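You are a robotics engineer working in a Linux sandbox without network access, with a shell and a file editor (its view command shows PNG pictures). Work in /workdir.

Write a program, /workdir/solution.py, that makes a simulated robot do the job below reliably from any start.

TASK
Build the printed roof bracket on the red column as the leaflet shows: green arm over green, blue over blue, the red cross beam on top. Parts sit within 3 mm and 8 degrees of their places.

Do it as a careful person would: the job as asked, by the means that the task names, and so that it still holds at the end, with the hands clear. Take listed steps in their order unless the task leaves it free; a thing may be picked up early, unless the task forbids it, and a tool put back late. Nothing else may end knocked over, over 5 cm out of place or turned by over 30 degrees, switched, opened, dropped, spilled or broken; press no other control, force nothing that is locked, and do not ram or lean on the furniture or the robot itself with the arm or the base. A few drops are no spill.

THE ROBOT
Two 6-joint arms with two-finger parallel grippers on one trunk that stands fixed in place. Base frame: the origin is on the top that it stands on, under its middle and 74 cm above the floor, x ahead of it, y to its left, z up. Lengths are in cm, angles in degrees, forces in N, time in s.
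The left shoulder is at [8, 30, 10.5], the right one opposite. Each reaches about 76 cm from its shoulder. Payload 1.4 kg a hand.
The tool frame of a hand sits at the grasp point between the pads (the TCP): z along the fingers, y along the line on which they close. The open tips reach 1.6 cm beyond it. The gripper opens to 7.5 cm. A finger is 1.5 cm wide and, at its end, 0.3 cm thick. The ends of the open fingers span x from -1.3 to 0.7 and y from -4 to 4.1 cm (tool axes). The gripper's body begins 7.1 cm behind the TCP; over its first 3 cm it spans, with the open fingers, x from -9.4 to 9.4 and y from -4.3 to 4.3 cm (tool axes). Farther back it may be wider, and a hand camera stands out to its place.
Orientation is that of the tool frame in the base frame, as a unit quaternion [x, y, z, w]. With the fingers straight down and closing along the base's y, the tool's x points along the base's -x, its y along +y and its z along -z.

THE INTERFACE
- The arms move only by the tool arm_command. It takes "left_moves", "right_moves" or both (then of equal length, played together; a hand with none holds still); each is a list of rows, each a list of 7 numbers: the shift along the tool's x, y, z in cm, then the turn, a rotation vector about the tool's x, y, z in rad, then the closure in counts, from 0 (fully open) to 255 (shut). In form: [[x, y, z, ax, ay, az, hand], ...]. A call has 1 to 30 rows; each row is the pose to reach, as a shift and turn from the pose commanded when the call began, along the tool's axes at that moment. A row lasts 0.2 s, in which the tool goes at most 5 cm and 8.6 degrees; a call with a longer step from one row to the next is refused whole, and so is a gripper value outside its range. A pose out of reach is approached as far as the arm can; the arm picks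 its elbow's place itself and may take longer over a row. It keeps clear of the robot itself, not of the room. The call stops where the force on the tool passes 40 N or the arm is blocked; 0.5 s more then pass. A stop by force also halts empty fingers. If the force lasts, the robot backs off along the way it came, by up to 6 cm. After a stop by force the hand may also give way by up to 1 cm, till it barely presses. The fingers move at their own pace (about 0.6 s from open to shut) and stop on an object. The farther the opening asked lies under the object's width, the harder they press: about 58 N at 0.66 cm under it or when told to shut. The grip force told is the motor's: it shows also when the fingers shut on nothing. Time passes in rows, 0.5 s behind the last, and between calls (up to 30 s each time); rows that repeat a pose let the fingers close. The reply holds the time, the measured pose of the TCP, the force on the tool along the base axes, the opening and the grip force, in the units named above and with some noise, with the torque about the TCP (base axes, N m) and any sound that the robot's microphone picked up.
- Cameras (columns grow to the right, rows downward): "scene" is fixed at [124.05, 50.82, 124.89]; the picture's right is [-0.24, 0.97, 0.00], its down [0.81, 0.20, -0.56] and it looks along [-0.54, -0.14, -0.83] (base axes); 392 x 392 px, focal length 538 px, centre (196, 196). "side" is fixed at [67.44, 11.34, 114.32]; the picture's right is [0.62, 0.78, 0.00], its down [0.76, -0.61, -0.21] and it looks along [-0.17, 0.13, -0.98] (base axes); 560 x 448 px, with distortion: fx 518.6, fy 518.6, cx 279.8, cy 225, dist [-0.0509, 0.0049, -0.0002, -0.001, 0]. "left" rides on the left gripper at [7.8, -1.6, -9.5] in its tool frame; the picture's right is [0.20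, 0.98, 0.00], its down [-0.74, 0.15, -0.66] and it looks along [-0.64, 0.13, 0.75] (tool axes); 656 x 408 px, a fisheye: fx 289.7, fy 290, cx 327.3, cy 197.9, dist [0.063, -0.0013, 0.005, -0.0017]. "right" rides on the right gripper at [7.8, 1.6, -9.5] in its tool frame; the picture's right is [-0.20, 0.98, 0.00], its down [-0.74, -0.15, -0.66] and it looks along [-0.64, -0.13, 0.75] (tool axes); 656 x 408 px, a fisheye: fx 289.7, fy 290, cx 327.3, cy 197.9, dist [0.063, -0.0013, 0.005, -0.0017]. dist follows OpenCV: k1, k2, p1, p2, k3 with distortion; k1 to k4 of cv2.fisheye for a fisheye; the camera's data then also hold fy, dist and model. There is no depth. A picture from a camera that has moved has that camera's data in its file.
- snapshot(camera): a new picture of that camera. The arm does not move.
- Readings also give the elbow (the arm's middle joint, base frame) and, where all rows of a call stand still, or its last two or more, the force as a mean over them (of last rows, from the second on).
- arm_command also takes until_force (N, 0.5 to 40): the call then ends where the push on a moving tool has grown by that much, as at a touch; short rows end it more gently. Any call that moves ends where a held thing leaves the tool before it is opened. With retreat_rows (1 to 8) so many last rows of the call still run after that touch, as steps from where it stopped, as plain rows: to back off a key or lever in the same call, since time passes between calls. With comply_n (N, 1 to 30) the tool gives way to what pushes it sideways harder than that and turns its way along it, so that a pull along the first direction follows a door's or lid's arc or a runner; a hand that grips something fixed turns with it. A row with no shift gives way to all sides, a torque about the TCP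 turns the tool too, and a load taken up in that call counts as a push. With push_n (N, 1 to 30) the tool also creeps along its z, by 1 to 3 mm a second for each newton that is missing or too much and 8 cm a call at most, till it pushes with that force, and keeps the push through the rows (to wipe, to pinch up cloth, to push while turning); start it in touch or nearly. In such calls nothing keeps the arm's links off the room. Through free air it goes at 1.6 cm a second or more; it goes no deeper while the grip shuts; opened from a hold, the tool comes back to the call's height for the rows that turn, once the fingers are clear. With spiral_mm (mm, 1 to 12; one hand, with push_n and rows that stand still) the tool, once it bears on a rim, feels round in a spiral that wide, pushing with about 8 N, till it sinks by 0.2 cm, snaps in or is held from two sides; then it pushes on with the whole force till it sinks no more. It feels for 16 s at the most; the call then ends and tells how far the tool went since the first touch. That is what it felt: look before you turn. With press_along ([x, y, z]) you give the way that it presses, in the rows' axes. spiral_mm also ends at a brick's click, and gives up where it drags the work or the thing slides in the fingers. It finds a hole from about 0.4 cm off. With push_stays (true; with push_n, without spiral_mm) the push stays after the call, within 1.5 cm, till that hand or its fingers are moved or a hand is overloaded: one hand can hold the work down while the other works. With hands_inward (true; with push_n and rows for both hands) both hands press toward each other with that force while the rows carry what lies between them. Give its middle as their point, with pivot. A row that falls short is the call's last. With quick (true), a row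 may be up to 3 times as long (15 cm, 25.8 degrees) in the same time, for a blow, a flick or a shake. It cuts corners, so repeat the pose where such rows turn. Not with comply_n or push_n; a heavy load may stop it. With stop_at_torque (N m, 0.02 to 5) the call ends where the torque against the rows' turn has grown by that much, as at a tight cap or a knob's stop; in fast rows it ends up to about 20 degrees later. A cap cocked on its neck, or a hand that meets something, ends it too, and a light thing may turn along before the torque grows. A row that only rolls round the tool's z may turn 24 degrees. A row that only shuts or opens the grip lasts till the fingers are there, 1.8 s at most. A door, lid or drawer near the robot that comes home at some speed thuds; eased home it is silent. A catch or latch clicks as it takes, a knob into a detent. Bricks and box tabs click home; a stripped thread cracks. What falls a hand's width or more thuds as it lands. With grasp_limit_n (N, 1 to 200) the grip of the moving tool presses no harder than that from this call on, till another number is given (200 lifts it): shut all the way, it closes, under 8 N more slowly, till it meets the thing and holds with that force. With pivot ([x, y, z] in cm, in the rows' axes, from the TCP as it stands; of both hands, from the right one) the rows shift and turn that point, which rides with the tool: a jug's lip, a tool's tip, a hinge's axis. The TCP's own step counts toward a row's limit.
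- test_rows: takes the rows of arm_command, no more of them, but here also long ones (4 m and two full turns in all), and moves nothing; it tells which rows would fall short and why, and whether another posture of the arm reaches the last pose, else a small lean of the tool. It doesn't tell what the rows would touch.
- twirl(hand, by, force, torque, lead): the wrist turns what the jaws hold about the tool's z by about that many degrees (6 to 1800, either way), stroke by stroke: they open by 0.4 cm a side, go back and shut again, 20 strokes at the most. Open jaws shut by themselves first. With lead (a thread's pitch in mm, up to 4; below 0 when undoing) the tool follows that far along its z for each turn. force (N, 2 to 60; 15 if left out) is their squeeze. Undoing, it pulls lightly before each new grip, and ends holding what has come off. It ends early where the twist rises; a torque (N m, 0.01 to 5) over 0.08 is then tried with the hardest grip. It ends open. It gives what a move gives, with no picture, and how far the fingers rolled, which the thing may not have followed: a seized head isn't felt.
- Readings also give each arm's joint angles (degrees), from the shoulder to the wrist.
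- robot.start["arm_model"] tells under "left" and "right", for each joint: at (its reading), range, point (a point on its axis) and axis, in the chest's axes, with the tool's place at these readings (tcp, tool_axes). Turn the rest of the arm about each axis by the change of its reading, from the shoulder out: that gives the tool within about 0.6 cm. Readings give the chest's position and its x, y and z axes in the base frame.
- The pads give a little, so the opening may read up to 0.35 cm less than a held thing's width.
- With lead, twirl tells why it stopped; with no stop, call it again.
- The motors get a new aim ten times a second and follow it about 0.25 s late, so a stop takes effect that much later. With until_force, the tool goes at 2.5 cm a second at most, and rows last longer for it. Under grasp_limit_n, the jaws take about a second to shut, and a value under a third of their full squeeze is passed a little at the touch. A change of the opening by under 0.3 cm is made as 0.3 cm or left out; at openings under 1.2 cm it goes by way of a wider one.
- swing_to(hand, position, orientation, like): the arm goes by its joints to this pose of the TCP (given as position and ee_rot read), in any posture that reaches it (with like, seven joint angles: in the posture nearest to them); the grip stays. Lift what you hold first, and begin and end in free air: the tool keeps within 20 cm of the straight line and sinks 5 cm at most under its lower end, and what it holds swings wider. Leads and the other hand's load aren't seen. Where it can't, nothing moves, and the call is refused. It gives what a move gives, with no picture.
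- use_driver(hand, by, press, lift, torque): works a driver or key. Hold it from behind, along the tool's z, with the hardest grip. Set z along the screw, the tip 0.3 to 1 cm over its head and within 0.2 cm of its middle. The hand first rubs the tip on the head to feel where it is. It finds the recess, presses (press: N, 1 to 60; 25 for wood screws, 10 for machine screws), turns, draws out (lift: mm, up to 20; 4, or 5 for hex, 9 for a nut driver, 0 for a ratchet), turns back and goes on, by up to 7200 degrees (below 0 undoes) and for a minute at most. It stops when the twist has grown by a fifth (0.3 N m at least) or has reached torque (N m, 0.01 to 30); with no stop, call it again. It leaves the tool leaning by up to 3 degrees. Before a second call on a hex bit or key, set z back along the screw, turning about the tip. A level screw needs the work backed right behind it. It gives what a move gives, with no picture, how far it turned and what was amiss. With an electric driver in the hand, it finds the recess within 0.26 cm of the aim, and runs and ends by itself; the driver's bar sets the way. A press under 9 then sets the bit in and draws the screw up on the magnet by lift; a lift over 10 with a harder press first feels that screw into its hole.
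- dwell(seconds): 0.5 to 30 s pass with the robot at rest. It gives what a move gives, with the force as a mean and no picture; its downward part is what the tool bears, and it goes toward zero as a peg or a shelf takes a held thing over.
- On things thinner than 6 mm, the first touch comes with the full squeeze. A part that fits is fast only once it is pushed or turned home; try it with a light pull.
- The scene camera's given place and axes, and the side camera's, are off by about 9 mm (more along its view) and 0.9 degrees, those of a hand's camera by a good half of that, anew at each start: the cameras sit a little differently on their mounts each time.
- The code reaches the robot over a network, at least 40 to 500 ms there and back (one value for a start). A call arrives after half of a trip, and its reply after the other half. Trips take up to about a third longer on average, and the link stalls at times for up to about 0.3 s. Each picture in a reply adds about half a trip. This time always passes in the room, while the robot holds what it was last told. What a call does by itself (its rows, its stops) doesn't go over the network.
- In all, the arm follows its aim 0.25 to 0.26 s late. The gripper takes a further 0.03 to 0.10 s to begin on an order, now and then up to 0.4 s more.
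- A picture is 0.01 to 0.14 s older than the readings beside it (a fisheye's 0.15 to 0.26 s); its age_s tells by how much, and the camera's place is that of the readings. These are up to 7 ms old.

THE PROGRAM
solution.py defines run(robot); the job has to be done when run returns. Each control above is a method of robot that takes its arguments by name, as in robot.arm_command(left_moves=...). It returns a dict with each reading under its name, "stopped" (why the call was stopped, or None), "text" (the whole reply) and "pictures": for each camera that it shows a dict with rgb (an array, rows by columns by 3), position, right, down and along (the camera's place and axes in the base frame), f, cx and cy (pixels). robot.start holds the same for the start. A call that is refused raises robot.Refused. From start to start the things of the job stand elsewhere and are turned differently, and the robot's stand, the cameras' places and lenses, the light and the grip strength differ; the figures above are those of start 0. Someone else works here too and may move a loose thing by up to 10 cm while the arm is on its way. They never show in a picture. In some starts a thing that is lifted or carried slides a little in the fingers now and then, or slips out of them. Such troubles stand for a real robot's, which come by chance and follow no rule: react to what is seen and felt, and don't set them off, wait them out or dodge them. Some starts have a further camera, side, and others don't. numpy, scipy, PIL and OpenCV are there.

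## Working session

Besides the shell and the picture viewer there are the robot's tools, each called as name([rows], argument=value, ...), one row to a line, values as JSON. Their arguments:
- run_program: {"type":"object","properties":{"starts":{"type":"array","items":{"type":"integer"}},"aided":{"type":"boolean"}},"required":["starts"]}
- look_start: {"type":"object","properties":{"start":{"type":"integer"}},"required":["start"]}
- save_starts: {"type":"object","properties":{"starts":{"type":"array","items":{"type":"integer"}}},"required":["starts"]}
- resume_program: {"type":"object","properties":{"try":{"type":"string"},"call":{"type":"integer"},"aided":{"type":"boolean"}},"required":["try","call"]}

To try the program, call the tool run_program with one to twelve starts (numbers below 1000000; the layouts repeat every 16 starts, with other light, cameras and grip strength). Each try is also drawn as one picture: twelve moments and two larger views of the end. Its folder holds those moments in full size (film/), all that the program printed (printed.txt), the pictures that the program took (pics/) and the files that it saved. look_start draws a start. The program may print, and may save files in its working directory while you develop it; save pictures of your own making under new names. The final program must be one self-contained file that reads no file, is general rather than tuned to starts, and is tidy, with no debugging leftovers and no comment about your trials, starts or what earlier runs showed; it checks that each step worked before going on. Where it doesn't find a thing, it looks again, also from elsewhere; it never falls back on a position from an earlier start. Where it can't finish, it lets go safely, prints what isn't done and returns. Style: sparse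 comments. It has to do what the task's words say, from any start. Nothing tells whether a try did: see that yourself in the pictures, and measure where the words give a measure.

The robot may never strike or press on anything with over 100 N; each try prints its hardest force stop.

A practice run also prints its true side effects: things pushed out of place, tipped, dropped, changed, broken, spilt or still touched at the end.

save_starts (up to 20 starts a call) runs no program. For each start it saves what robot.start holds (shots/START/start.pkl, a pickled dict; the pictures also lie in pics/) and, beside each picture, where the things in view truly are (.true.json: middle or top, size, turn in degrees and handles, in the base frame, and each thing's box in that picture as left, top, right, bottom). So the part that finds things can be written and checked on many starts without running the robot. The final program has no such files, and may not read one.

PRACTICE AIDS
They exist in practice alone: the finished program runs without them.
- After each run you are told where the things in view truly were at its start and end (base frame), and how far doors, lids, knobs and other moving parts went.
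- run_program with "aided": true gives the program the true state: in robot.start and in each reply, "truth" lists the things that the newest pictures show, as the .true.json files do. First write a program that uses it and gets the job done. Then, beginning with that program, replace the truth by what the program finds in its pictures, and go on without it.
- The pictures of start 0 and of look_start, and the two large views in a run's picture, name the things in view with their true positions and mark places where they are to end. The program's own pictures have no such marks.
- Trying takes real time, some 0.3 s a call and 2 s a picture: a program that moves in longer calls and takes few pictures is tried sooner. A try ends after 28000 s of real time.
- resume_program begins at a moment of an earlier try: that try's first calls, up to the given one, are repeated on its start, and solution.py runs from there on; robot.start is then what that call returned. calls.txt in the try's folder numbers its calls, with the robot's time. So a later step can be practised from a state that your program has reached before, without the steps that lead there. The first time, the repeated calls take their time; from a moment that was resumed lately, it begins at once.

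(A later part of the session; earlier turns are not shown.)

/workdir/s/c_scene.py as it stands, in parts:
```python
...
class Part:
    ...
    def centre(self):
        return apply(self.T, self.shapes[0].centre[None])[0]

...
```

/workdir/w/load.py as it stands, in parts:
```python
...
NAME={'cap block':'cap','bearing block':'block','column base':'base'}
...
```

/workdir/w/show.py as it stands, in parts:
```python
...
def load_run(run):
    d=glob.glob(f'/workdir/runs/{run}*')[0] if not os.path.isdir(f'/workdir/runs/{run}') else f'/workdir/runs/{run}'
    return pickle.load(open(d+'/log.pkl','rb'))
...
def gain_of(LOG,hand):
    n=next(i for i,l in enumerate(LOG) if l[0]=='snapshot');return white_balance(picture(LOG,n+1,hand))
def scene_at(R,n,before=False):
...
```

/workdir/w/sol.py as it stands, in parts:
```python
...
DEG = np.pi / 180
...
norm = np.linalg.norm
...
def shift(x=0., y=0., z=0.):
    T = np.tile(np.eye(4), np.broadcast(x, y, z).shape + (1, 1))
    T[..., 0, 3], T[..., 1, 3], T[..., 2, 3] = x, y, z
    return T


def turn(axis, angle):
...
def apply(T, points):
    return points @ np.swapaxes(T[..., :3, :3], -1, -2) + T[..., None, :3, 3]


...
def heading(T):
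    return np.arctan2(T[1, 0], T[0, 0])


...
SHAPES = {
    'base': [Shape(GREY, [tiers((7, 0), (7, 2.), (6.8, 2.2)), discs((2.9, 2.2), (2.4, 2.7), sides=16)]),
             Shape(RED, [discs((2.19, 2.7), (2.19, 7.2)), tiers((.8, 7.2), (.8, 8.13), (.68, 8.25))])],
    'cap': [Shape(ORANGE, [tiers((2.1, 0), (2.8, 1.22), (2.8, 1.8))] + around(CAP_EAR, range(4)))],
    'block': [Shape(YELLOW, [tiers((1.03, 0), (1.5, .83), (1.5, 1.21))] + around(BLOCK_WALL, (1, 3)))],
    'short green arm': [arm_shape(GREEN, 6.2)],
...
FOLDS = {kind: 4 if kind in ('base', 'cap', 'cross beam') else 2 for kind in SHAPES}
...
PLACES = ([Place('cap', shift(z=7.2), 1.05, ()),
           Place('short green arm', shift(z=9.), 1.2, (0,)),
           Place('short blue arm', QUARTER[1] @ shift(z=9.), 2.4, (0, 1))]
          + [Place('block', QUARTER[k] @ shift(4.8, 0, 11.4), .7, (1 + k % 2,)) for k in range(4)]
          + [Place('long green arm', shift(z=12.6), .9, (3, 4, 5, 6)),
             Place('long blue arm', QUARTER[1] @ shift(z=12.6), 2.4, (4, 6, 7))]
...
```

run_program(starts=[44,45,48,49,50,52,53,54,55,56], aided=true)

```text
start 44: the program ran to its end; ended at 1236 s after 706 calls; force stops 0; side effects: none; picture: runs/025_start44/film.png
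truly, at the start (base frame, cm): column base middle [46.8, 33.9, 4.1], turned 40.0 degrees; cap block middle [24.8, 5.9, 1.5], turned 131.0 degrees; short green arm middle [30.5, -5.2, 1.6], turned 15.0 degrees; short blue arm middle [34.1, 15.8, 1.6], turned -134.0 degrees; bearing block middle [45.3, 9.7, 1.1], turned 162.0 degrees; bearing block middle [39.8, 6.6, 1.1], turned 60.0 degrees; bearing block middle [51.2, 12.0, 1.1], turned 166.0 degrees; bearing block middle [56.5, 17.4, 1.1], turned -17.0 degrees; long green arm middle [20.7, 25.5, 1.6], turned 66.0 degrees; long blue arm middle [30.9, 21.3, 1.6], turned 47.0 degrees; bearing block middle [43.9, 18.3, 1.1], turned 125.0 degrees; bearing block middle [62.7, 27.9, 1.1], turned -170.0 degrees; bearing block middle [50.4, 18.9, 1.1], turned 40.0 degrees; bearing block middle [72.4, 35.7, 1.1], turned -42.0 degrees; cross beam middle [59.4, 51.6, 1.0], turned 90.0 degrees; leaflet middle [24.8, 55.9, 13.3], turned 41.0 degrees
truly, at the end (base frame, cm): column base middle [46.8, 33.9, 4.1], turned 40.0 degrees; cap block middle [46.8, 33.9, 8.7], turned 130.0 degrees; short green arm middle [46.9, 33.9, 10.6], turned 40.0 degrees; short blue arm middle [46.9, 33.9, 10.6], turned 130.0 degrees; bearing block middle [52.5, 27.2, 16.0], turned -50.0 degrees; bearing block middle [50.5, 37.1, 12.5], turned 40.0 degrees; bearing block middle [41.2, 40.7, 16.0], turned 130.0 degrees; bearing block middle [40.2, 28.3, 16.0], turned 40.0 degrees; long green arm middle [46.9, 34.0, 14.1], turned 40.0 degrees; long blue arm middle [46.9, 34.0, 14.1], turned -50.0 degrees; bearing block middle [49.9, 30.3, 12.5], turned 130.0 degrees; bearing block middle [53.7, 39.6, 16.0], turned -140.0 degrees; bearing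 block middle [43.8, 37.6, 12.5], turned -50.0 degrees; bearing block middle [43.2, 30.9, 12.5], turned -140.0 degrees; cross beam middle [46.9, 33.9, 17.2], turned 130.0 degrees; leaflet middle [24.8, 55.9, 13.3], turned 41.0 degrees
no room for the fingers at the block
stopped in row 9 (left hand): the held thing left the tool; the commanded pose is now the measured one
the long green arm slipped out of the fingers
the long blue arm does not go in
the bracket stands
calls 706 looks 126 sim 1236 cpu 124 real 1608

start 45: the program ran to its end; ended at 1168 s after 714 calls; force stops 0; side effects: none; picture: runs/025_start45/film.png
truly, at the start (base frame, cm): column base middle [40.9, -43.1, 4.1], turned -49.0 degrees; cap block middle [27.2, -47.9, 1.5], turned 80.0 degrees; short green arm middle [15.5, -11.4, 1.6], turned 20.0 degrees; short blue arm middle [24.7, -33.5, 1.6], turned -46.0 degrees; bearing block middle [17.0, -26.7, 1.1], turned 131.0 degrees; bearing block middle [18.3, -37.5, 1.1], turned -89.0 degrees; bearing block middle [43.7, -11.7, 1.1], turned 27.0 degrees; bearing block middle [44.9, -26.9, 1.1], turned -140.0 degrees; long green arm middle [23.9, -26.9, 1.6], turned -45.0 degrees; long blue arm middle [30.8, -24.0, 1.6], turned -38.0 degrees; bearing block middle [50.4, -66.7, 1.1], turned -15.0 degrees; bearing block middle [56.0, -73.0, 1.1], turned 158.0 degrees; bearing block middle [45.3, -58.0, 1.1], turned 150.0 degrees; bearing block middle [37.6, -60.0, 1.1], turned 14.0 degrees; cross beam middle [62.7, -51.6, 1.0], turned 47.0 degrees
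truly, at the end (base frame, cm): column base middle [40.9, -43.1, 4.1], turned -49.0 degrees; cap block middle [40.9, -43.2, 8.7], turned 41.0 degrees; short green arm middle [40.9, -43.2, 10.6], turned 42.0 degrees; short blue arm middle [41.0, -43.2, 10.6], turned -48.0 degrees; bearing block middle [37.8, -39.6, 12.5], turned -48.0 degrees; bearing block middle [34.5, -49.0, 16.0], turned -138.0 degrees; bearing block middle [44.1, -46.7, 12.5], turned -48.0 degrees; bearing block middle [44.5, -40.0, 12.5], turned -138.0 degrees; long green arm middle [41.0, -43.1, 14.1], turned 42.0 degrees; long blue arm middle [41.0, -43.1, 14.1], turned -48.0 degrees; bearing block middle [35.1, -36.6, 16.0], turned -48.0 degrees; bearing block middle [46.9, -49.7, 16.0], turned 132.0 degrees; bearing block middle [37.3, -46.4, 12.5], turned 42.0 degrees; bearing block middle [47.6, -37.3, 16.0], turned 42.0 degrees; cross beam middle [41.0, -43.2, 17.2], turned -48.0 degrees; leaflet middle [72.0, -27.0, 13.3], turned -49.0 degrees
the block does not show where it was
the block does not show where it was
the block lies otherwise than thought
the block does not show where it was
the bracket stands
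calls 714 looks 138 sim 1168 cpu 187 real 1554

start 48: the program ran to its end; ended at 1117 s after 741 calls; force stops 0; side effects: none; picture: runs/025_start48/film.png
truly, at the start (base frame, cm): column base middle [45.7, 35.3, 4.1], turned 47.0 degrees; cap block middle [27.4, -5.2, 1.5], turned -67.0 degrees; short green arm middle [42.2, 10.0, 1.6], turned 160.0 degrees; short blue arm middle [55.7, 22.5, 1.6], turned 134.0 degrees; bearing block middle [22.0, 7.1, 1.1], turned -74.0 degrees; bearing block middle [34.0, 7.7, 1.1], turned -26.0 degrees; bearing block middle [47.1, 21.4, 1.1], turned -22.0 degrees; bearing block middle [30.7, 33.3, 1.1], turned -31.0 degrees; long green arm middle [19.4, 22.6, 1.6], turned 25.0 degrees; long blue arm middle [32.1, 19.0, 1.6], turned 59.0 degrees; bearing block middle [57.2, 27.9, 1.1], turned -170.0 degrees; bearing block middle [33.8, 44.2, 1.1], turned 157.0 degrees; bearing block middle [74.4, 36.8, 1.1], turned 119.0 degrees; bearing block middle [71.3, 32.4, 1.1], turned 58.0 degrees; cross beam middle [61.1, 51.3, 1.0], turned 85.0 degrees; leaflet middle [27.0, 60.3, 13.3], turned 46.0 degrees
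truly, at the end (base frame, cm): column base middle [45.7, 35.3, 4.1], turned 47.0 degrees; cap block middle [45.7, 35.3, 8.7], turned 137.0 degrees; short green arm middle [45.7, 35.4, 10.6], turned -133.0 degrees; short blue arm middle [45.7, 35.3, 10.6], turned 137.0 degrees; bearing block middle [49.0, 38.9, 12.5], turned 47.0 degrees; bearing block middle [51.7, 41.6, 16.0], turned 47.0 degrees; bearing block middle [39.3, 41.3, 16.0], turned -43.0 degrees; bearing block middle [39.7, 28.8, 16.0], turned 47.0 degrees; long green arm middle [45.7, 35.2, 14.1], turned 47.0 degrees; long blue arm middle [45.7, 35.3, 14.1], turned -43.0 degrees; bearing block middle [49.2, 32.0, 12.5], turned 137.0 degrees; bearing block middle [42.5, 31.8, 12.5], turned -133.0 degrees; bearing block middle [42.2, 38.6, 12.5], turned 137.0 degrees; bearing block middle [52.1, 29.2, 16.0], turned 137.0 degrees; cross beam middle [45.7, 35.2, 17.2], turned 137.0 degrees; leaflet middle [27.0, 60.3, 13.3], turned 46.0 degrees
the short green arm cannot be put there as it is held
the bracket stands
calls 741 looks 127 sim 1117 cpu 134 real 1476

start 49: the program ran to its end; ended at 1210 s after 708 calls; force stops 0; side effects: none; picture: runs/025_start49/film.png
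truly, at the start (base frame, cm): column base middle [44.8, 28.0, 4.1], turned 48.0 degrees; cap block middle [21.2, -3.0, 1.5], turned 172.0 degrees; short green arm middle [36.7, 10.6, 1.6], turned -144.0 degrees; short blue arm middle [44.3, 5.4, 1.6], turned 24.0 degrees; bearing block middle [31.5, 0.6, 1.1], turned -105.0 degrees; bearing block middle [58.6, 10.9, 1.1], turned 137.0 degrees; bearing block middle [50.8, 2.0, 1.1], turned -176.0 degrees; bearing block middle [37.6, 41.2, 1.1], turned -94.0 degrees; long green arm middle [26.9, 14.7, 1.6], turned -132.0 degrees; long blue arm middle [25.9, 27.7, 1.6], turned 46.0 degrees; bearing block middle [57.5, 19.7, 1.1], turned 138.0 degrees; bearing block middle [63.6, 21.2, 1.1], turned -38.0 degrees; bearing block middle [50.3, 13.2, 1.1], turned 141.0 degrees; bearing block middle [75.0, 29.9, 1.1], turned -57.0 degrees; cross beam middle [61.5, 46.6, 1.0], turned 95.0 degrees; leaflet middle [27.1, 54.7, 13.3], turned 41.0 degrees
truly, at the end (base frame, cm): column base middle [44.8, 28.0, 4.1], turned 48.0 degrees; cap block middle [44.8, 28.0, 8.7], turned -42.0 degrees; short green arm middle [44.9, 28.0, 10.6], turned -132.0 degrees; short blue arm middle [44.9, 28.0, 10.6], turned -42.0 degrees; bearing block middle [41.7, 24.5, 12.5], turned 48.0 degrees; bearing block middle [48.1, 31.6, 12.5], turned -132.0 degrees; bearing block middle [50.8, 34.5, 16.0], turned -132.0 degrees; bearing block middle [48.5, 24.8, 12.5], turned 138.0 degrees; long green arm middle [44.9, 28.0, 14.1], turned 48.0 degrees; long blue arm middle [44.9, 28.0, 14.1], turned -42.0 degrees; bearing block middle [39.1, 21.4, 16.0], turned -132.0 degrees; bearing block middle [38.4, 33.9, 16.0], turned -42.0 degrees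; bearing block middle [41.4, 31.2, 12.5], turned 138.0 degrees; bearing block middle [51.4, 22.1, 16.0], turned -42.0 degrees; cross beam middle [44.9, 27.9, 17.2], turned 138.0 degrees; leaflet middle [27.1, 54.7, 13.3], turned 41.0 degrees
the cross beam does not show where it was
the short blue arm cannot be put there as it is held
the bracket stands
calls 708 looks 123 sim 1209 cpu 110 real 1515

start 50: the program ran to its end; ended at 1530 s after 855 calls; force stops 0; side effects: none; picture: runs/025_start50/film.png
truly, at the start (base frame, cm): column base middle [45.7, 33.9, 4.1], turned 45.0 degrees; cap block middle [17.4, 6.4, 1.5], turned 159.0 degrees; short green arm middle [35.1, 19.3, 1.6], turned 27.0 degrees; short blue arm middle [44.9, 12.8, 1.6], turned 22.0 degrees; bearing block middle [29.0, 6.8, 1.1], turned -37.0 degrees; bearing block middle [52.8, 22.3, 1.1], turned 56.0 degrees; bearing block middle [34.2, 3.3, 1.1], turned -78.0 degrees; bearing block middle [20.7, -2.8, 1.1], turned -121.0 degrees; long green arm middle [25.7, 29.1, 1.6], turned -128.0 degrees; long blue arm middle [29.7, 22.6, 1.6], turned 45.0 degrees; bearing block middle [65.2, 27.3, 1.1], turned -15.0 degrees; bearing block middle [80.3, 44.2, 1.1], turned -65.0 degrees; bearing block middle [73.2, 38.7, 1.1], turned 30.0 degrees; bearing block middle [74.6, 56.1, 1.1], turned 130.0 degrees; cross beam middle [59.9, 52.3, 1.0], turned 93.0 degrees; leaflet middle [28.1, 61.1, 13.3], turned 51.0 degrees
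truly, at the end (base frame, cm): column base middle [45.7, 33.9, 4.1], turned 45.0 degrees; cap block middle [45.7, 33.9, 8.7], turned -134.0 degrees; short green arm middle [45.8, 33.9, 10.6], turned 45.0 degrees; short blue arm middle [45.8, 33.9, 10.6], turned -45.0 degrees; bearing block middle [49.1, 37.3, 12.5], turned 45.0 degrees; bearing block middle [52.1, 27.7, 16.0], turned -45.0 degrees; bearing block middle [52.0, 40.1, 16.0], turned -135.0 degrees; bearing block middle [42.4, 37.3, 12.5], turned 135.0 degrees; long green arm middle [45.8, 33.9, 14.1], turned -135.0 degrees; long blue arm middle [45.8, 33.9, 14.1], turned -45.0 degrees; bearing block middle [39.6, 27.6, 16.0], turned 45.0 degrees; bearing block middle [39.6, 40.1, 16.0], turned -45.0 degrees; bearing block middle [42.4, 30.5, 12.5], turned 45.0 degrees; bearing block middle [49.2, 30.6, 12.5], turned -45.0 degrees; cross beam middle [45.9, 33.9, 17.2], turned 135.0 degrees; leaflet middle [28.1, 61.1, 13.3], turned 51.0 degrees
the short blue arm does not go in
the short blue arm does not go in
the short blue arm does not go in
the short blue arm does not go in
the short blue arm does not go in
the bracket stands
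calls 855 looks 145 sim 1529 cpu 157 real 1981

start 52: the program ran to its end; ended at 1437 s after 756 calls; force stops 0; side effects: none; picture: runs/025_start52/film.png
truly, at the start (base frame, cm): column base middle [45.1, 35.8, 4.1], turned 43.0 degrees; cap block middle [25.7, 10.1, 1.5], turned 120.0 degrees; short green arm middle [56.0, 19.0, 1.6], turned -100.0 degrees; short blue arm middle [41.7, 18.6, 1.6], turned 15.0 degrees; bearing block middle [30.3, 3.8, 1.1], turned -95.0 degrees; bearing block middle [27.3, -5.3, 1.1], turned 106.0 degrees; bearing block middle [38.3, 27.2, 1.1], turned -38.0 degrees; bearing block middle [47.1, 10.9, 1.1], turned -141.0 degrees; long green arm middle [26.3, 35.8, 1.6], turned 53.0 degrees; long blue arm middle [25.7, 20.3, 1.6], turned 40.0 degrees; bearing block middle [75.3, 41.8, 1.1], turned -130.0 degrees; bearing block middle [56.1, 29.7, 1.1], turned -28.0 degrees; bearing block middle [68.3, 30.8, 1.1], turned -147.0 degrees; bearing block middle [75.3, 52.5, 1.1], turned 164.0 degrees; cross beam middle [60.7, 53.3, 1.0], turned 94.0 degrees; leaflet middle [27.7, 62.0, 13.3], turned 50.0 degrees
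truly, at the end (base frame, cm): column base middle [45.1, 35.8, 4.1], turned 43.0 degrees; cap block middle [45.2, 35.8, 8.7], turned -137.0 degrees; short green arm middle [45.2, 35.9, 10.6], turned -137.0 degrees; short blue arm middle [45.2, 35.8, 10.6], turned 133.0 degrees; bearing block middle [41.9, 39.4, 12.5], turned 133.0 degrees; bearing block middle [51.2, 29.5, 16.0], turned 133.0 degrees; bearing block middle [39.2, 42.4, 16.0], turned -46.0 degrees; bearing block middle [38.9, 29.9, 16.0], turned -137.0 degrees; long green arm middle [45.2, 36.0, 14.1], turned 43.0 degrees; long blue arm middle [45.2, 36.0, 14.1], turned -47.0 degrees; bearing block middle [41.7, 32.6, 12.5], turned -137.0 degrees; bearing block middle [51.7, 41.9, 16.0], turned -137.0 degrees; bearing block middle [48.5, 32.4, 12.5], turned 133.0 degrees; bearing block middle [48.7, 39.2, 12.5], turned -137.0 degrees; cross beam middle [45.2, 35.9, 17.2], turned 133.0 degrees; leaflet middle [27.7, 62.0, 13.3], turned 50.0 degrees
no room for the fingers at the cross beam
the bracket stands
calls 756 looks 134 sim 1437 cpu 150 real 1760

start 53: the program ran to its end; ended at 1236 s after 778 calls; force stops 0; side effects: none; picture: runs/025_start53/film.png
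truly, at the start (base frame, cm): column base middle [45.6, 34.1, 4.1], turned 46.0 degrees; cap block middle [26.8, 6.7, 1.5], turned 153.0 degrees; short green arm middle [21.0, 29.0, 1.6], turned -145.0 degrees; short blue arm middle [19.9, -2.7, 1.6], turned 20.0 degrees; bearing block middle [46.0, 14.6, 1.1], turned 81.0 degrees; bearing block middle [34.7, 38.4, 1.1], turned 43.0 degrees; bearing block middle [41.1, 20.2, 1.1], turned 59.0 degrees; bearing block middle [53.0, 22.3, 1.1], turned -65.0 degrees; long green arm middle [25.5, 26.0, 1.6], turned 48.0 degrees; long blue arm middle [27.4, 21.0, 1.6], turned 43.0 degrees; bearing block middle [43.1, 9.2, 1.1], turned 163.0 degrees; bearing block middle [80.6, 43.2, 1.1], turned 7.0 degrees; bearing block middle [76.0, 36.1, 1.1], turned -161.0 degrees; bearing block middle [72.4, 29.8, 1.1], turned 81.0 degrees; cross beam middle [59.4, 51.6, 1.0], turned 90.0 degrees; leaflet middle [27.5, 56.7, 13.3], turned 45.0 degrees
truly, at the end (base frame, cm): column base middle [45.6, 34.1, 4.1], turned 46.0 degrees; cap block middle [45.6, 34.1, 8.7], turned 46.0 degrees; short green arm middle [45.7, 34.1, 10.6], turned -134.0 degrees; short blue arm middle [45.7, 34.1, 10.6], turned 136.0 degrees; bearing block middle [42.2, 37.4, 12.5], turned -44.0 degrees; bearing block middle [49.1, 30.8, 12.5], turned -44.0 degrees; bearing block middle [49.0, 37.6, 12.5], turned 46.0 degrees; bearing block middle [52.0, 28.1, 16.0], turned -44.0 degrees; long green arm middle [45.6, 34.2, 14.1], turned 46.0 degrees; long blue arm middle [45.7, 34.2, 14.1], turned -44.0 degrees; bearing block middle [51.7, 40.6, 16.0], turned -133.0 degrees; bearing block middle [39.6, 27.8, 16.0], turned 47.0 degrees; bearing block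 middle [42.3, 30.7, 12.5], turned -133.0 degrees; bearing block middle [39.3, 40.2, 16.0], turned 137.0 degrees; cross beam middle [45.6, 34.2, 17.2], turned 46.0 degrees; leaflet middle [27.5, 56.7, 13.3], turned 45.0 degrees
the block does not show where it was
the bracket stands
calls 778 looks 136 sim 1236 cpu 153 real 1644

start 54: the program ran to its end; ended at 1199 s after 691 calls; force stops 0; side effects: none; picture: runs/025_start54/film.png
truly, at the start (base frame, cm): column base middle [44.9, 39.4, 4.1], turned 23.0 degrees; cap block middle [18.8, -0.9, 1.5], turned 164.0 degrees; short green arm middle [33.1, 17.9, 1.6], turned 36.0 degrees; short blue arm middle [34.0, 10.4, 1.6], turned -142.0 degrees; bearing block middle [43.9, 12.4, 1.1], turned 46.0 degrees; bearing block middle [62.3, 22.1, 1.1], turned 17.0 degrees; bearing block middle [51.0, 19.9, 1.1], turned -152.0 degrees; bearing block middle [33.6, 31.6, 1.1], turned 60.0 degrees; long green arm middle [16.4, 24.0, 1.6], turned -145.0 degrees; long blue arm middle [26.8, 19.2, 1.6], turned 40.0 degrees; bearing block middle [63.4, 31.6, 1.1], turned 39.0 degrees; bearing block middle [64.0, 41.0, 1.1], turned 103.0 degrees; bearing block middle [70.9, 34.2, 1.1], turned 105.0 degrees; bearing block middle [54.5, 29.1, 1.1], turned 177.0 degrees; cross beam middle [71.9, 61.2, 1.0], turned 27.0 degrees; leaflet middle [26.5, 60.6, 13.3], turned 51.0 degrees
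truly, at the end (base frame, cm): column base middle [44.9, 39.4, 4.1], turned 23.0 degrees; cap block middle [44.9, 39.4, 8.7], turned -66.0 degrees; short green arm middle [44.9, 39.4, 10.6], turned 24.0 degrees; short blue arm middle [44.9, 39.4, 10.6], turned -66.0 degrees; bearing block middle [49.2, 41.4, 12.5], turned 24.0 degrees; bearing block middle [36.8, 35.9, 16.0], turned 24.0 degrees; bearing block middle [46.9, 35.0, 12.5], turned 114.0 degrees; bearing block middle [48.4, 31.5, 16.0], turned 113.0 degrees; long green arm middle [44.9, 39.5, 14.1], turned -156.0 degrees; long blue arm middle [44.9, 39.5, 14.1], turned -66.0 degrees; bearing block middle [41.4, 47.6, 16.0], turned 114.0 degrees; bearing block middle [52.9, 43.1, 16.0], turned 24.0 degrees; bearing block middle [40.5, 37.5, 12.5], turned -156.0 degrees; bearing block middle [43.0, 43.8, 12.5], turned 114.0 degrees; cross beam middle [44.9, 39.5, 17.2], turned 24.0 degrees; leaflet middle [26.5, 60.6, 13.3], turned 51.0 degrees
the block does not show where it was
the bracket stands
calls 691 looks 122 sim 1199 cpu 108 real 1501

start 55: the program ran to its end; ended at 1014 s after 667 calls; force stops 0; side effects: none; picture: runs/025_start55/film.png
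truly, at the start (base frame, cm): column base middle [48.7, 39.4, 4.1], turned 46.0 degrees; cap block middle [27.4, -3.7, 1.5], turned 159.0 degrees; short green arm middle [46.1, 5.8, 1.6], turned 31.0 degrees; short blue arm middle [38.9, 10.9, 1.6], turned 76.0 degrees; bearing block middle [54.7, 19.6, 1.1], turned -46.0 degrees; bearing block middle [28.1, 14.8, 1.1], turned 60.0 degrees; bearing block middle [33.4, 38.1, 1.1], turned -135.0 degrees; bearing block middle [32.2, 18.8, 1.1], turned -54.0 degrees; long green arm middle [25.8, 26.5, 1.6], turned 45.0 degrees; long blue arm middle [28.4, 23.4, 1.6], turned 43.0 degrees; bearing block middle [61.4, 21.7, 1.1], turned -55.0 degrees; bearing block middle [49.8, 17.7, 1.1], turned 44.0 degrees; bearing block middle [61.5, 30.9, 1.1], turned -153.0 degrees; bearing block middle [74.9, 36.1, 1.1], turned -6.0 degrees; cross beam middle [65.8, 56.3, 1.0], turned 21.0 degrees; leaflet middle [31.1, 62.5, 13.3], turned 45.0 degrees
truly, at the end (base frame, cm): column base middle [48.7, 39.4, 4.1], turned 46.0 degrees; cap block middle [48.7, 39.4, 8.7], turned -43.0 degrees; short green arm middle [48.7, 39.4, 10.6], turned 46.0 degrees; short blue arm middle [48.7, 39.4, 10.6], turned 137.0 degrees; bearing block middle [55.1, 33.4, 16.0], turned -44.0 degrees; bearing block middle [52.2, 36.2, 12.5], turned -43.0 degrees; bearing block middle [42.6, 33.1, 16.0], turned -134.0 degrees; bearing block middle [45.4, 36.0, 12.5], turned 46.0 degrees; long green arm middle [48.7, 39.5, 14.1], turned 46.0 degrees; long blue arm middle [48.7, 39.4, 14.1], turned -43.0 degrees; bearing block middle [45.2, 42.7, 12.5], turned -43.0 degrees; bearing block middle [42.3, 45.5, 16.0], turned -44.0 degrees; bearing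 block middle [52.0, 42.9, 12.5], turned 46.0 degrees; bearing block middle [54.8, 45.9, 16.0], turned 46.0 degrees; cross beam middle [48.7, 39.5, 17.2], turned -44.0 degrees; leaflet middle [31.1, 62.5, 13.3], turned 45.0 degrees
the short blue arm does not show where it was
the bracket stands
calls 667 looks 116 sim 1014 cpu 110 real 1335

start 56: the program ran to its end; ended at 1215 s after 724 calls; force stops 0; side effects: none; picture: runs/025_start56/film.png
truly, at the start (base frame, cm): column base middle [45.3, 28.1, 4.1], turned 40.0 degrees; cap block middle [17.8, 0.7, 1.5], turned -75.0 degrees; short green arm middle [29.8, -8.1, 1.6], turned 120.0 degrees; short blue arm middle [40.5, 6.4, 1.6], turned 47.0 degrees; bearing block middle [30.8, 25.0, 1.1], turned 73.0 degrees; bearing block middle [34.4, -2.4, 1.1], turned 96.0 degrees; bearing block middle [44.8, 2.0, 1.1], turned 88.0 degrees; bearing block middle [34.7, 7.4, 1.1], turned -115.0 degrees; long green arm middle [16.4, 17.8, 1.6], turned 69.0 degrees; long blue arm middle [31.7, 14.2, 1.6], turned 45.0 degrees; bearing block middle [49.6, 13.2, 1.1], turned -144.0 degrees; bearing block middle [74.3, 36.3, 1.1], turned 124.0 degrees; bearing block middle [55.0, 11.2, 1.1], turned 31.0 degrees; bearing block middle [64.5, 23.8, 1.1], turned 97.0 degrees; cross beam middle [61.9, 49.9, 1.0], turned 48.0 degrees; leaflet middle [28.2, 52.8, 13.3], turned 47.0 degrees
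truly, at the end (base frame, cm): column base middle [49.9, 30.6, 4.1], turned 48.0 degrees; cap block middle [50.0, 30.6, 8.7], turned 49.0 degrees; short green arm middle [50.0, 30.6, 10.6], turned -131.0 degrees; short blue arm middle [50.0, 30.6, 10.6], turned 139.0 degrees; bearing block middle [53.6, 27.4, 12.5], turned -41.0 degrees; bearing block middle [46.5, 33.7, 12.5], turned 139.0 degrees; bearing block middle [56.6, 24.8, 16.0], turned 139.0 degrees; bearing block middle [46.8, 27.0, 12.5], turned 49.0 degrees; long green arm middle [50.0, 30.7, 14.1], turned -131.0 degrees; long blue arm middle [50.0, 30.6, 14.1], turned -41.0 degrees; bearing block middle [44.3, 24.1, 16.0], turned -131.0 degrees; bearing block middle [53.2, 34.2, 12.5], turned 49.0 degrees; bearing block middle [43.4, 36.5, 16.0], turned -41.0 degrees; bearing block middle [55.8, 37.3, 16.0], turned 49.0 degrees; cross beam middle [50.0, 30.6, 17.2], turned -41.0 degrees; leaflet middle [28.2, 52.8, 13.3], turned 47.0 degrees
the base stands otherwise than thought
the short green arm does not go in
the short green arm does not go in
stopped in row 7 (left hand): the held thing left the tool; the commanded pose is now the measured one
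the long green arm slipped out of the fingers
the bracket stands
calls 724 looks 139 sim 1215 cpu 152 real 1564
```

```bash
cd /workdir/w; cat fin.py; cat > fin2.py <<'E'
# true end errors (mm; deg) of each part against the nearest ideal place on the true base (aided runs)
from show import *
for d in sorted(sum([glob.glob('/workdir/runs/'+a.replace('/','_start')+'*') for a in sys.argv[1:]],[])):
    st,LOG,ST,leaf,h=load_run(d.split('/')[-1]);things={}
    for l in [l for l in LOG if l[0]=='snapshot'][-3:]:
        for x in l[2].get('truth') or []: things[(x['name'],tuple(np.round(np.array(x['centre'])/1.5)) if 'bearing' in x['name'] else 0)]=x
    b=things['column base',0];out=[]
    sg=things['short green arm',0];yaw=b['yaw']+90*round((sg['yaw']-b['yaw'])/90);B=shift(*b['centre'][:2])@turn(Z,yaw*DEG)
    for p in PLACES:
        T=B@p.pose;c=apply(T,SHAPES[p.kind][0].centre[None])[0]
        t=min((x for x in things.values() if NAME.get(x['name'],x['name'])==p.kind),key=lambda x:norm(x['centre']-c));per=360/FOLDS[p.kind]
        out.append((10*norm(t['centre']-c),abs((t['yaw']-heading(T)/DEG+per/2)%per-per/2)))
    o=np.array(out);print(d.split('/')[-1],' '.join('%.1f'%x for x in o[:,0]),'| max %.1f mm %.0f deg'%tuple(o.max(0)))
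E
python fin2.py 024 025; python rel.py 025/50 025/56 025/48 025/49| tr '|' '\n' | grep "S[BG]\|025" | tr '\n' '|'
```

```text
import pickle,sys
from edge import *
np.set_printoptions(precision=2,suppress=True,linewidth=170)
Z=[1.6,1.45,0,-2,-4.3]
P0=dict(f0=.25,f1=.35,f2=.5,f3=.7,f4=.9,b0=-.5,b1=-.7,b2=-2.1,b3=-4.2,b4=-8,t0=.2,t1=.3,t2=.6,t3=1.3,t4=2.2,y0=0,y4=0,u2=.5,u3=.9,u4=1.6)
def fing(p,g,side):
    sec=[np.array([[x,side*(g/2+y),z] for x,y in((p[f'f{i}'],yi),(p[f'b{i}'],yi),(p[f'f{i}'],p[f't{i}']),(p[f'b{i}'],p.get(f'u{i}',p[f't{i}'])))]) for i,z in enumerate(Z) for yi in [p['y0']+(p['y4']-p['y0'])*(1.6-z)/5.9]]
    return [np.vstack(sec[i:i+2]) for i in range(len(Z)-1)]
def both(p,g): return fing(p,g,1)+fing(p,g,-1)
def nominal(h):
    s=1 if h=='left' else -1
    R=np.array([[.203*s,.979,0],[-.738,.153*s,-.657],[-.643,.133*s,.754]]).T;U,_,V=np.linalg.svd(R)
    return pose(U@V,[7.8,-1.73*s,-9.5])
def dark(view,u,n,reach):
    s=np.arange(-reach-3,reach+3.01,.5);ar=np.arange(len(u))
    pr=view.at(view.img,project(view.p,u[:,None]+(s/view.f)[:,None]*n[:,None]),cv2.INTER_LINEAR).max(2)
    c=np.arange(6,len(s)-6);sc=np.log(pr[:,c+3]+5)-np.log(pr[:,c-3]+5)-np.maximum(pr[:,c-5]-95,0)/30
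    j=(sc*(1-.3*(s[c]/(reach+.5))**2)).argmax(1);ok=sc[ar,j]>.35;pos=s[c[j]];w=np.arange(-2.5,2.51,.5)
    for it in range(3):
        pr=(view.at(view.img,project(view.p,u[:,None]+((pos[:,None]+w)/view.f)[...,None]*n[:,None]),cv2.INTER_LINEAR)/255)**2.2
        pr=pr.sum(2);a=pr[:,:2].mean(1);b=pr[:,-2:].mean(1);be=(pr-a[:,None])/(b-a+1e-6)[:,None]
        pos=pos+np.clip((.5-be[:,2:-2]).sum(1)*.5,-1,1)
    return pos,ok
if __name__=='__main__':
    data=[];mounts=[]
    for s in range(16):
        d=pickle.load(open(f'../shots/{s}/start.pkl','rb'))
        for h in('left','right'): data.append((View(d['pictures'][h]),len(mounts),d[h+'_finger_gap']));mounts.append(nominal(h))
    S,_=pickle.load(open('s7.pkl','rb'))
    for e,p,r in S:
        if e=='left' and (r['left_finger_gap']<7 or len(data)<36) and not 2.5<r['left_finger_gap']<3.5: data.append((View(p),0,r['left_finger_gap']))
    print([round(d[2],1) for d in data[32:]])
    M0=list(mounts);par=dict(P0);names=list(P0);NS=len(names);N=NS+6*32
    for reach in (25,25,15,8,5,3,2,2,2,2):
        H=np.zeros((N,N));Js=[];rs=[];ims=[];cache={}
        for view,mi,g in data:
            g=round(g,1)
            if g not in cache:
                sh=Shape(both(par,g));cache[g]=sh,np.stack([(np.vstack(both({**par,nm:par[nm]+1e-3},g))-sh.V)/1e-3 for nm in names],-1)
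            sh,dv=cache[g];T=inv(mounts[mi])
            own,idx,u,n,d,me=outline(view,[(sh,7,T)],[0],spacing=2)
            k=sh.P[idx,2]>-4.1;idx,u,n,d=idx[k],u[k],n[k],d[k]
            pos,ok=dark(view,u,n,reach)
            if reach==2: ims.append(draw(view,u,n,pos,ok))
            idx,u,n,d,pos=[a[ok] for a in(idx,u,n,d,pos)]
            m=(n-u*(pos/view.f)[:,None])*(view.f/d)[:,None];J=np.zeros((len(u),N))
            J[:,NS+6*mi:NS+6*mi+6]=-skew_rows(u*d[:,None],m)
            J[:,:NS]=np.einsum('ni,nij->nj',m@T[:3,:3],dv[sh.a[idx]]*(1-sh.t[idx,None])+dv[sh.b[idx]]*sh.t[idx,None])
            Js.append(J);rs.append(-pos)
        J=np.vstack(Js);r0=np.concatenate(rs)
        sg=np.r_[[.03 if n=='y0' else .2 for n in names],np.tile([.3,.3,.5,.4*D,.4*D,.4*D],32)]
        if reach>8: sg[:NS]=.003
        e=np.r_[[par[n]-P0[n] for n in names],np.concatenate([logT(inv(a)@b) for a,b in zip(M0,mounts)])];x=np.zeros(N)
        for k in range(6):
            r=r0+J@x;w=1/(1+(r/(.3*reach))**2)/max(1,reach/2)**2/2
            x=-np.linalg.solve(J.T@(J*w[:,None])+np.diag(sg**-2.),J.T@(w*r0)+e/sg**2)
        for i,nm in enumerate(names): par[nm]+=x[i]
        mounts=[T@expT(x[NS+6*i:][:6]) for i,T in enumerate(mounts)]
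    print(len(r),np.median(np.abs(r))*1.48,{k:round(float(v),2) for k,v in par.items()})
    E=np.array([logT(inv(a)@b) for a,b in zip(M0,mounts)])/np.r_[1,1,1,D,D,D];print(E[0],E[0::2].mean(0),E[1::2].mean(0),E.std(0),np.abs(E).max(0))
    cv2.imwrite('a.png',np.vstack([np.hstack([ims[i][240:760,230:1160] for i in r]) for r in((34,3),(36,len(ims)-1))]))
024_start38 1.0 1.1 1.1 0.6 1.3 0.6 1.0 0.5 0.5 1.3 1.7 1.7 0.6 1.4 | max 1.7 mm 1 deg
024_start40 0.0 1.1 0.5 0.9 0.9 0.6 0.9 1.1 0.5 1.6 0.8 0.9 0.8 0.0 | max 1.6 mm 1 deg
024_start41 0.0 0.5 0.5 0.9 0.9 0.6 0.6 1.1 1.1 1.6 1.6 1.7 1.7 1.0 | max 1.7 mm 1 deg
024_start42 0.0 1.1 1.1 0.8 1.1 1.1 0.7 1.5 1.1 1.7 1.4 1.3 0.6 1.4 | max 1.7 mm 0 deg
024_start43 0.0 0.5 0.5 0.8 1.1 1.1 0.8 1.1 1.1 1.7 1.2 1.4 1.3 1.0 | max 1.7 mm 0 deg
024_start44 1.0 1.1 1.1 1.3 1.9 2.0 1.3 2.1 2.1 2.7 2.7 2.5 1.6 275.5 | max 275.5 mm 89 deg
024_start47 0.0 0.5 0.5 0.7 1.4 0.8 1.1 0.5 0.5 0.8 0.8 0.6 0.6 0.0 | max 1.4 mm 1 deg
024_start51 1.0 1.1 1.1 2.2 1.4 1.1 0.9 2.1 2.3 2.6 2.1 0.8 1.8 2.0 | max 2.6 mm 1 deg
025_start44 0.0 1.1 1.1 1.3 1.0 1.3 0.9 1.5 1.5 1.7 1.0 1.6 0.8 1.0 | max 1.7 mm 0 deg
025_start45 1.0 1.1 1.5 0.7 1.4 1.6 0.7 1.1 1.1 0.8 1.5 2.8 2.4 1.4 | max 2.8 mm 1 deg
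025_start48 0.0 1.1 0.5 0.9 0.6 1.1 0.6 1.1 0.5 0.8 1.2 1.4 0.6 1.0 | max 1.4 mm 0 deg
025_start49 0.0 1.1 1.1 1.4 1.4 1.1 1.7 1.1 1.1 2.0 0.8 1.3 1.5 1.4 | max 2.0 mm 0 deg
025_start50 0.0 1.1 1.1 0.5 1.1 1.1 1.5 1.1 1.1 0.9 1.3 1.5 1.9 2.0 | max 2.0 mm 1 deg
025_start52 1.0 1.5 1.1 1.4 1.8 1.6 1.3 2.3 2.3 2.6 1.8 2.0 2.0 1.4 | max 2.6 mm 1 deg
025_start53 0.0 1.1 1.1 0.8 0.8 1.0 0.8 1.1 1.5 1.3 1.4 1.8 0.6 1.0 | max 1.8 mm 1 deg
025_start54 0.0 0.5 0.5 1.8 0.6 0.6 1.4 1.1 1.1 2.8 1.3 0.8 2.2 1.0 | max 2.8 mm 1 deg
025_start55 0.0 0.5 0.5 0.8 0.8 0.8 1.5 1.1 0.5 1.8 0.9 0.6 1.4 1.0 | max 1.8 mm 1 deg
025_start56 1.0 1.1 1.1 1.3 1.4 1.1 2.1 1.5 1.1 3.0 1.9 1.7 0.6 1.0 | max 3.0 mm 1 deg
025/50 269 C z12.7 [-1.3 -0.2 1.4] y0.8 | 302 SG z15.7 [-1.7 -1.3 0.1] y0.5 | 306 SG z10.6 [-2.3 -1.8 0.7] y0.7 | 333 SB z15.4 [-1.3 1.7 -0.5] y0.2 | 337 SB z11.8 [-1.2 1.4 0.4] y-0.1 | 355 SB z15.4 [-1.2 2.2 0.4] y0.1 | 359 SB z11.7 [-0.9 2.0 0.2] y0.6 | 392 SB z15.1 [-0.7 0.6 1.3] y-0.6 | 396 SB z11.8 [-1.0 0.7 0.8] y-0.1 | 414 SB z15.5 [-1.3 0.8 1.3] y0.2 | 418 SB z11.7 [-1.0 1.4 0.6] y0.5 | 454 SB z15.4 [0.0 0.6 2.7] y0.4 | 458 SB z11.9 [-0.4 1.4 1.5] y-0.1 | 473 SB z15.2 [-0.1 0.4 1.2] y0.2 | 477 SB z11.9 [-0.8 1.2 1.2] y0.1 |025/56 151 CB z17.4 [-1.1 0.1 1.5] y-0.3 | 240 SG z15.6 [-2.5 -0.1 5.5] y-0.2 | 244 SG z11.0 [-2.0 -0.8 5.7] y0.2 | 258 SG z15.5 [-2.0 -0.3 5.6] y0.1 | 262 SG z10.6 [-2.0 -1.1 5.0] y0.1 | 292 SG z15.1 [-2.2 0.1 0.6] y0.3 | 296 SG z10.7 [-2.5 0.2 0.1] y0.4 | 325 SB z15.8 [-1.2 1.2 -0.0] y-0.4 | 329 SB z11.8 [-0.9 1.8 0.9] y0.0 |025/48 246 C z13.6 [-0.6 -0.2 1.9] y0.4 | 282 SG z15.5 [-1.6 -0.8 1.0] y0.5 | 286 SG z10.8 [-0.9 -0.1 0.8] y-0.1 | 314 SG z14.8 [-0.4 0.0 -0.1] y-0.2 | 318 SG z10.8 [-0.8 -0.1 1.3] y-0.2 | 343 SB z15.4 [0.0 0.4 0.4] y0.2 | 347 SB z11.7 [-0.1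 -0.1 1.0] y0.2 |025/49 211 C z13.8 [-1.3 -0.2 1.8] y0.7 | 244 SG z14.7 [-1.5 -0.6 1.0] y0.8 | 248 SG z10.6 [-1.6 -0.6 1.0] y0.8 | 274 SB z15.3 [-0.9 0.1 1.4] y0.1 | 299 SB z15.3 [-1.3 0.2 1.1] y0.4 | 303 SB z12.0 [-1.1 0.4 1.2] y0.1 |
```

```bash
cd /workdir && ls && wc -l s/*.py && cat s/build.sh
```

```text
pics
runs
s
s_014
s_015
s_017
s_023
s_024
s_025
shots
solution.py
start0
w
   309 s/a_geometry.py
   318 s/b_vision.py
   450 s/c_scene.py
   292 s/d_room.py
    83 s/e_arm.py
   386 s/f_hand.py
   615 s/g_job.py
    82 s/z_dev.py
  2535 total
#!/bin/bash
# build.sh [final] : concatenates the modules into solution.py (with the dev hooks unless "final")
cd /workdir
python - "$@" <<'PY'
import glob,sys
src='\n\n\n'.join(open(f).read().rstrip('\n') for f in sorted(glob.glob('s/[a-y]_*.py')))+'\n'
for extra in sys.argv[1:]:
    if extra!='final': src+='\n\n'+open(extra).read()
if 'final' not in sys.argv: src+=open('s/z_dev.py').read()
compile(src,'solution.py','exec');open('solution.py','w').write(src);print(src.count('\n'),'lines')
PY
```

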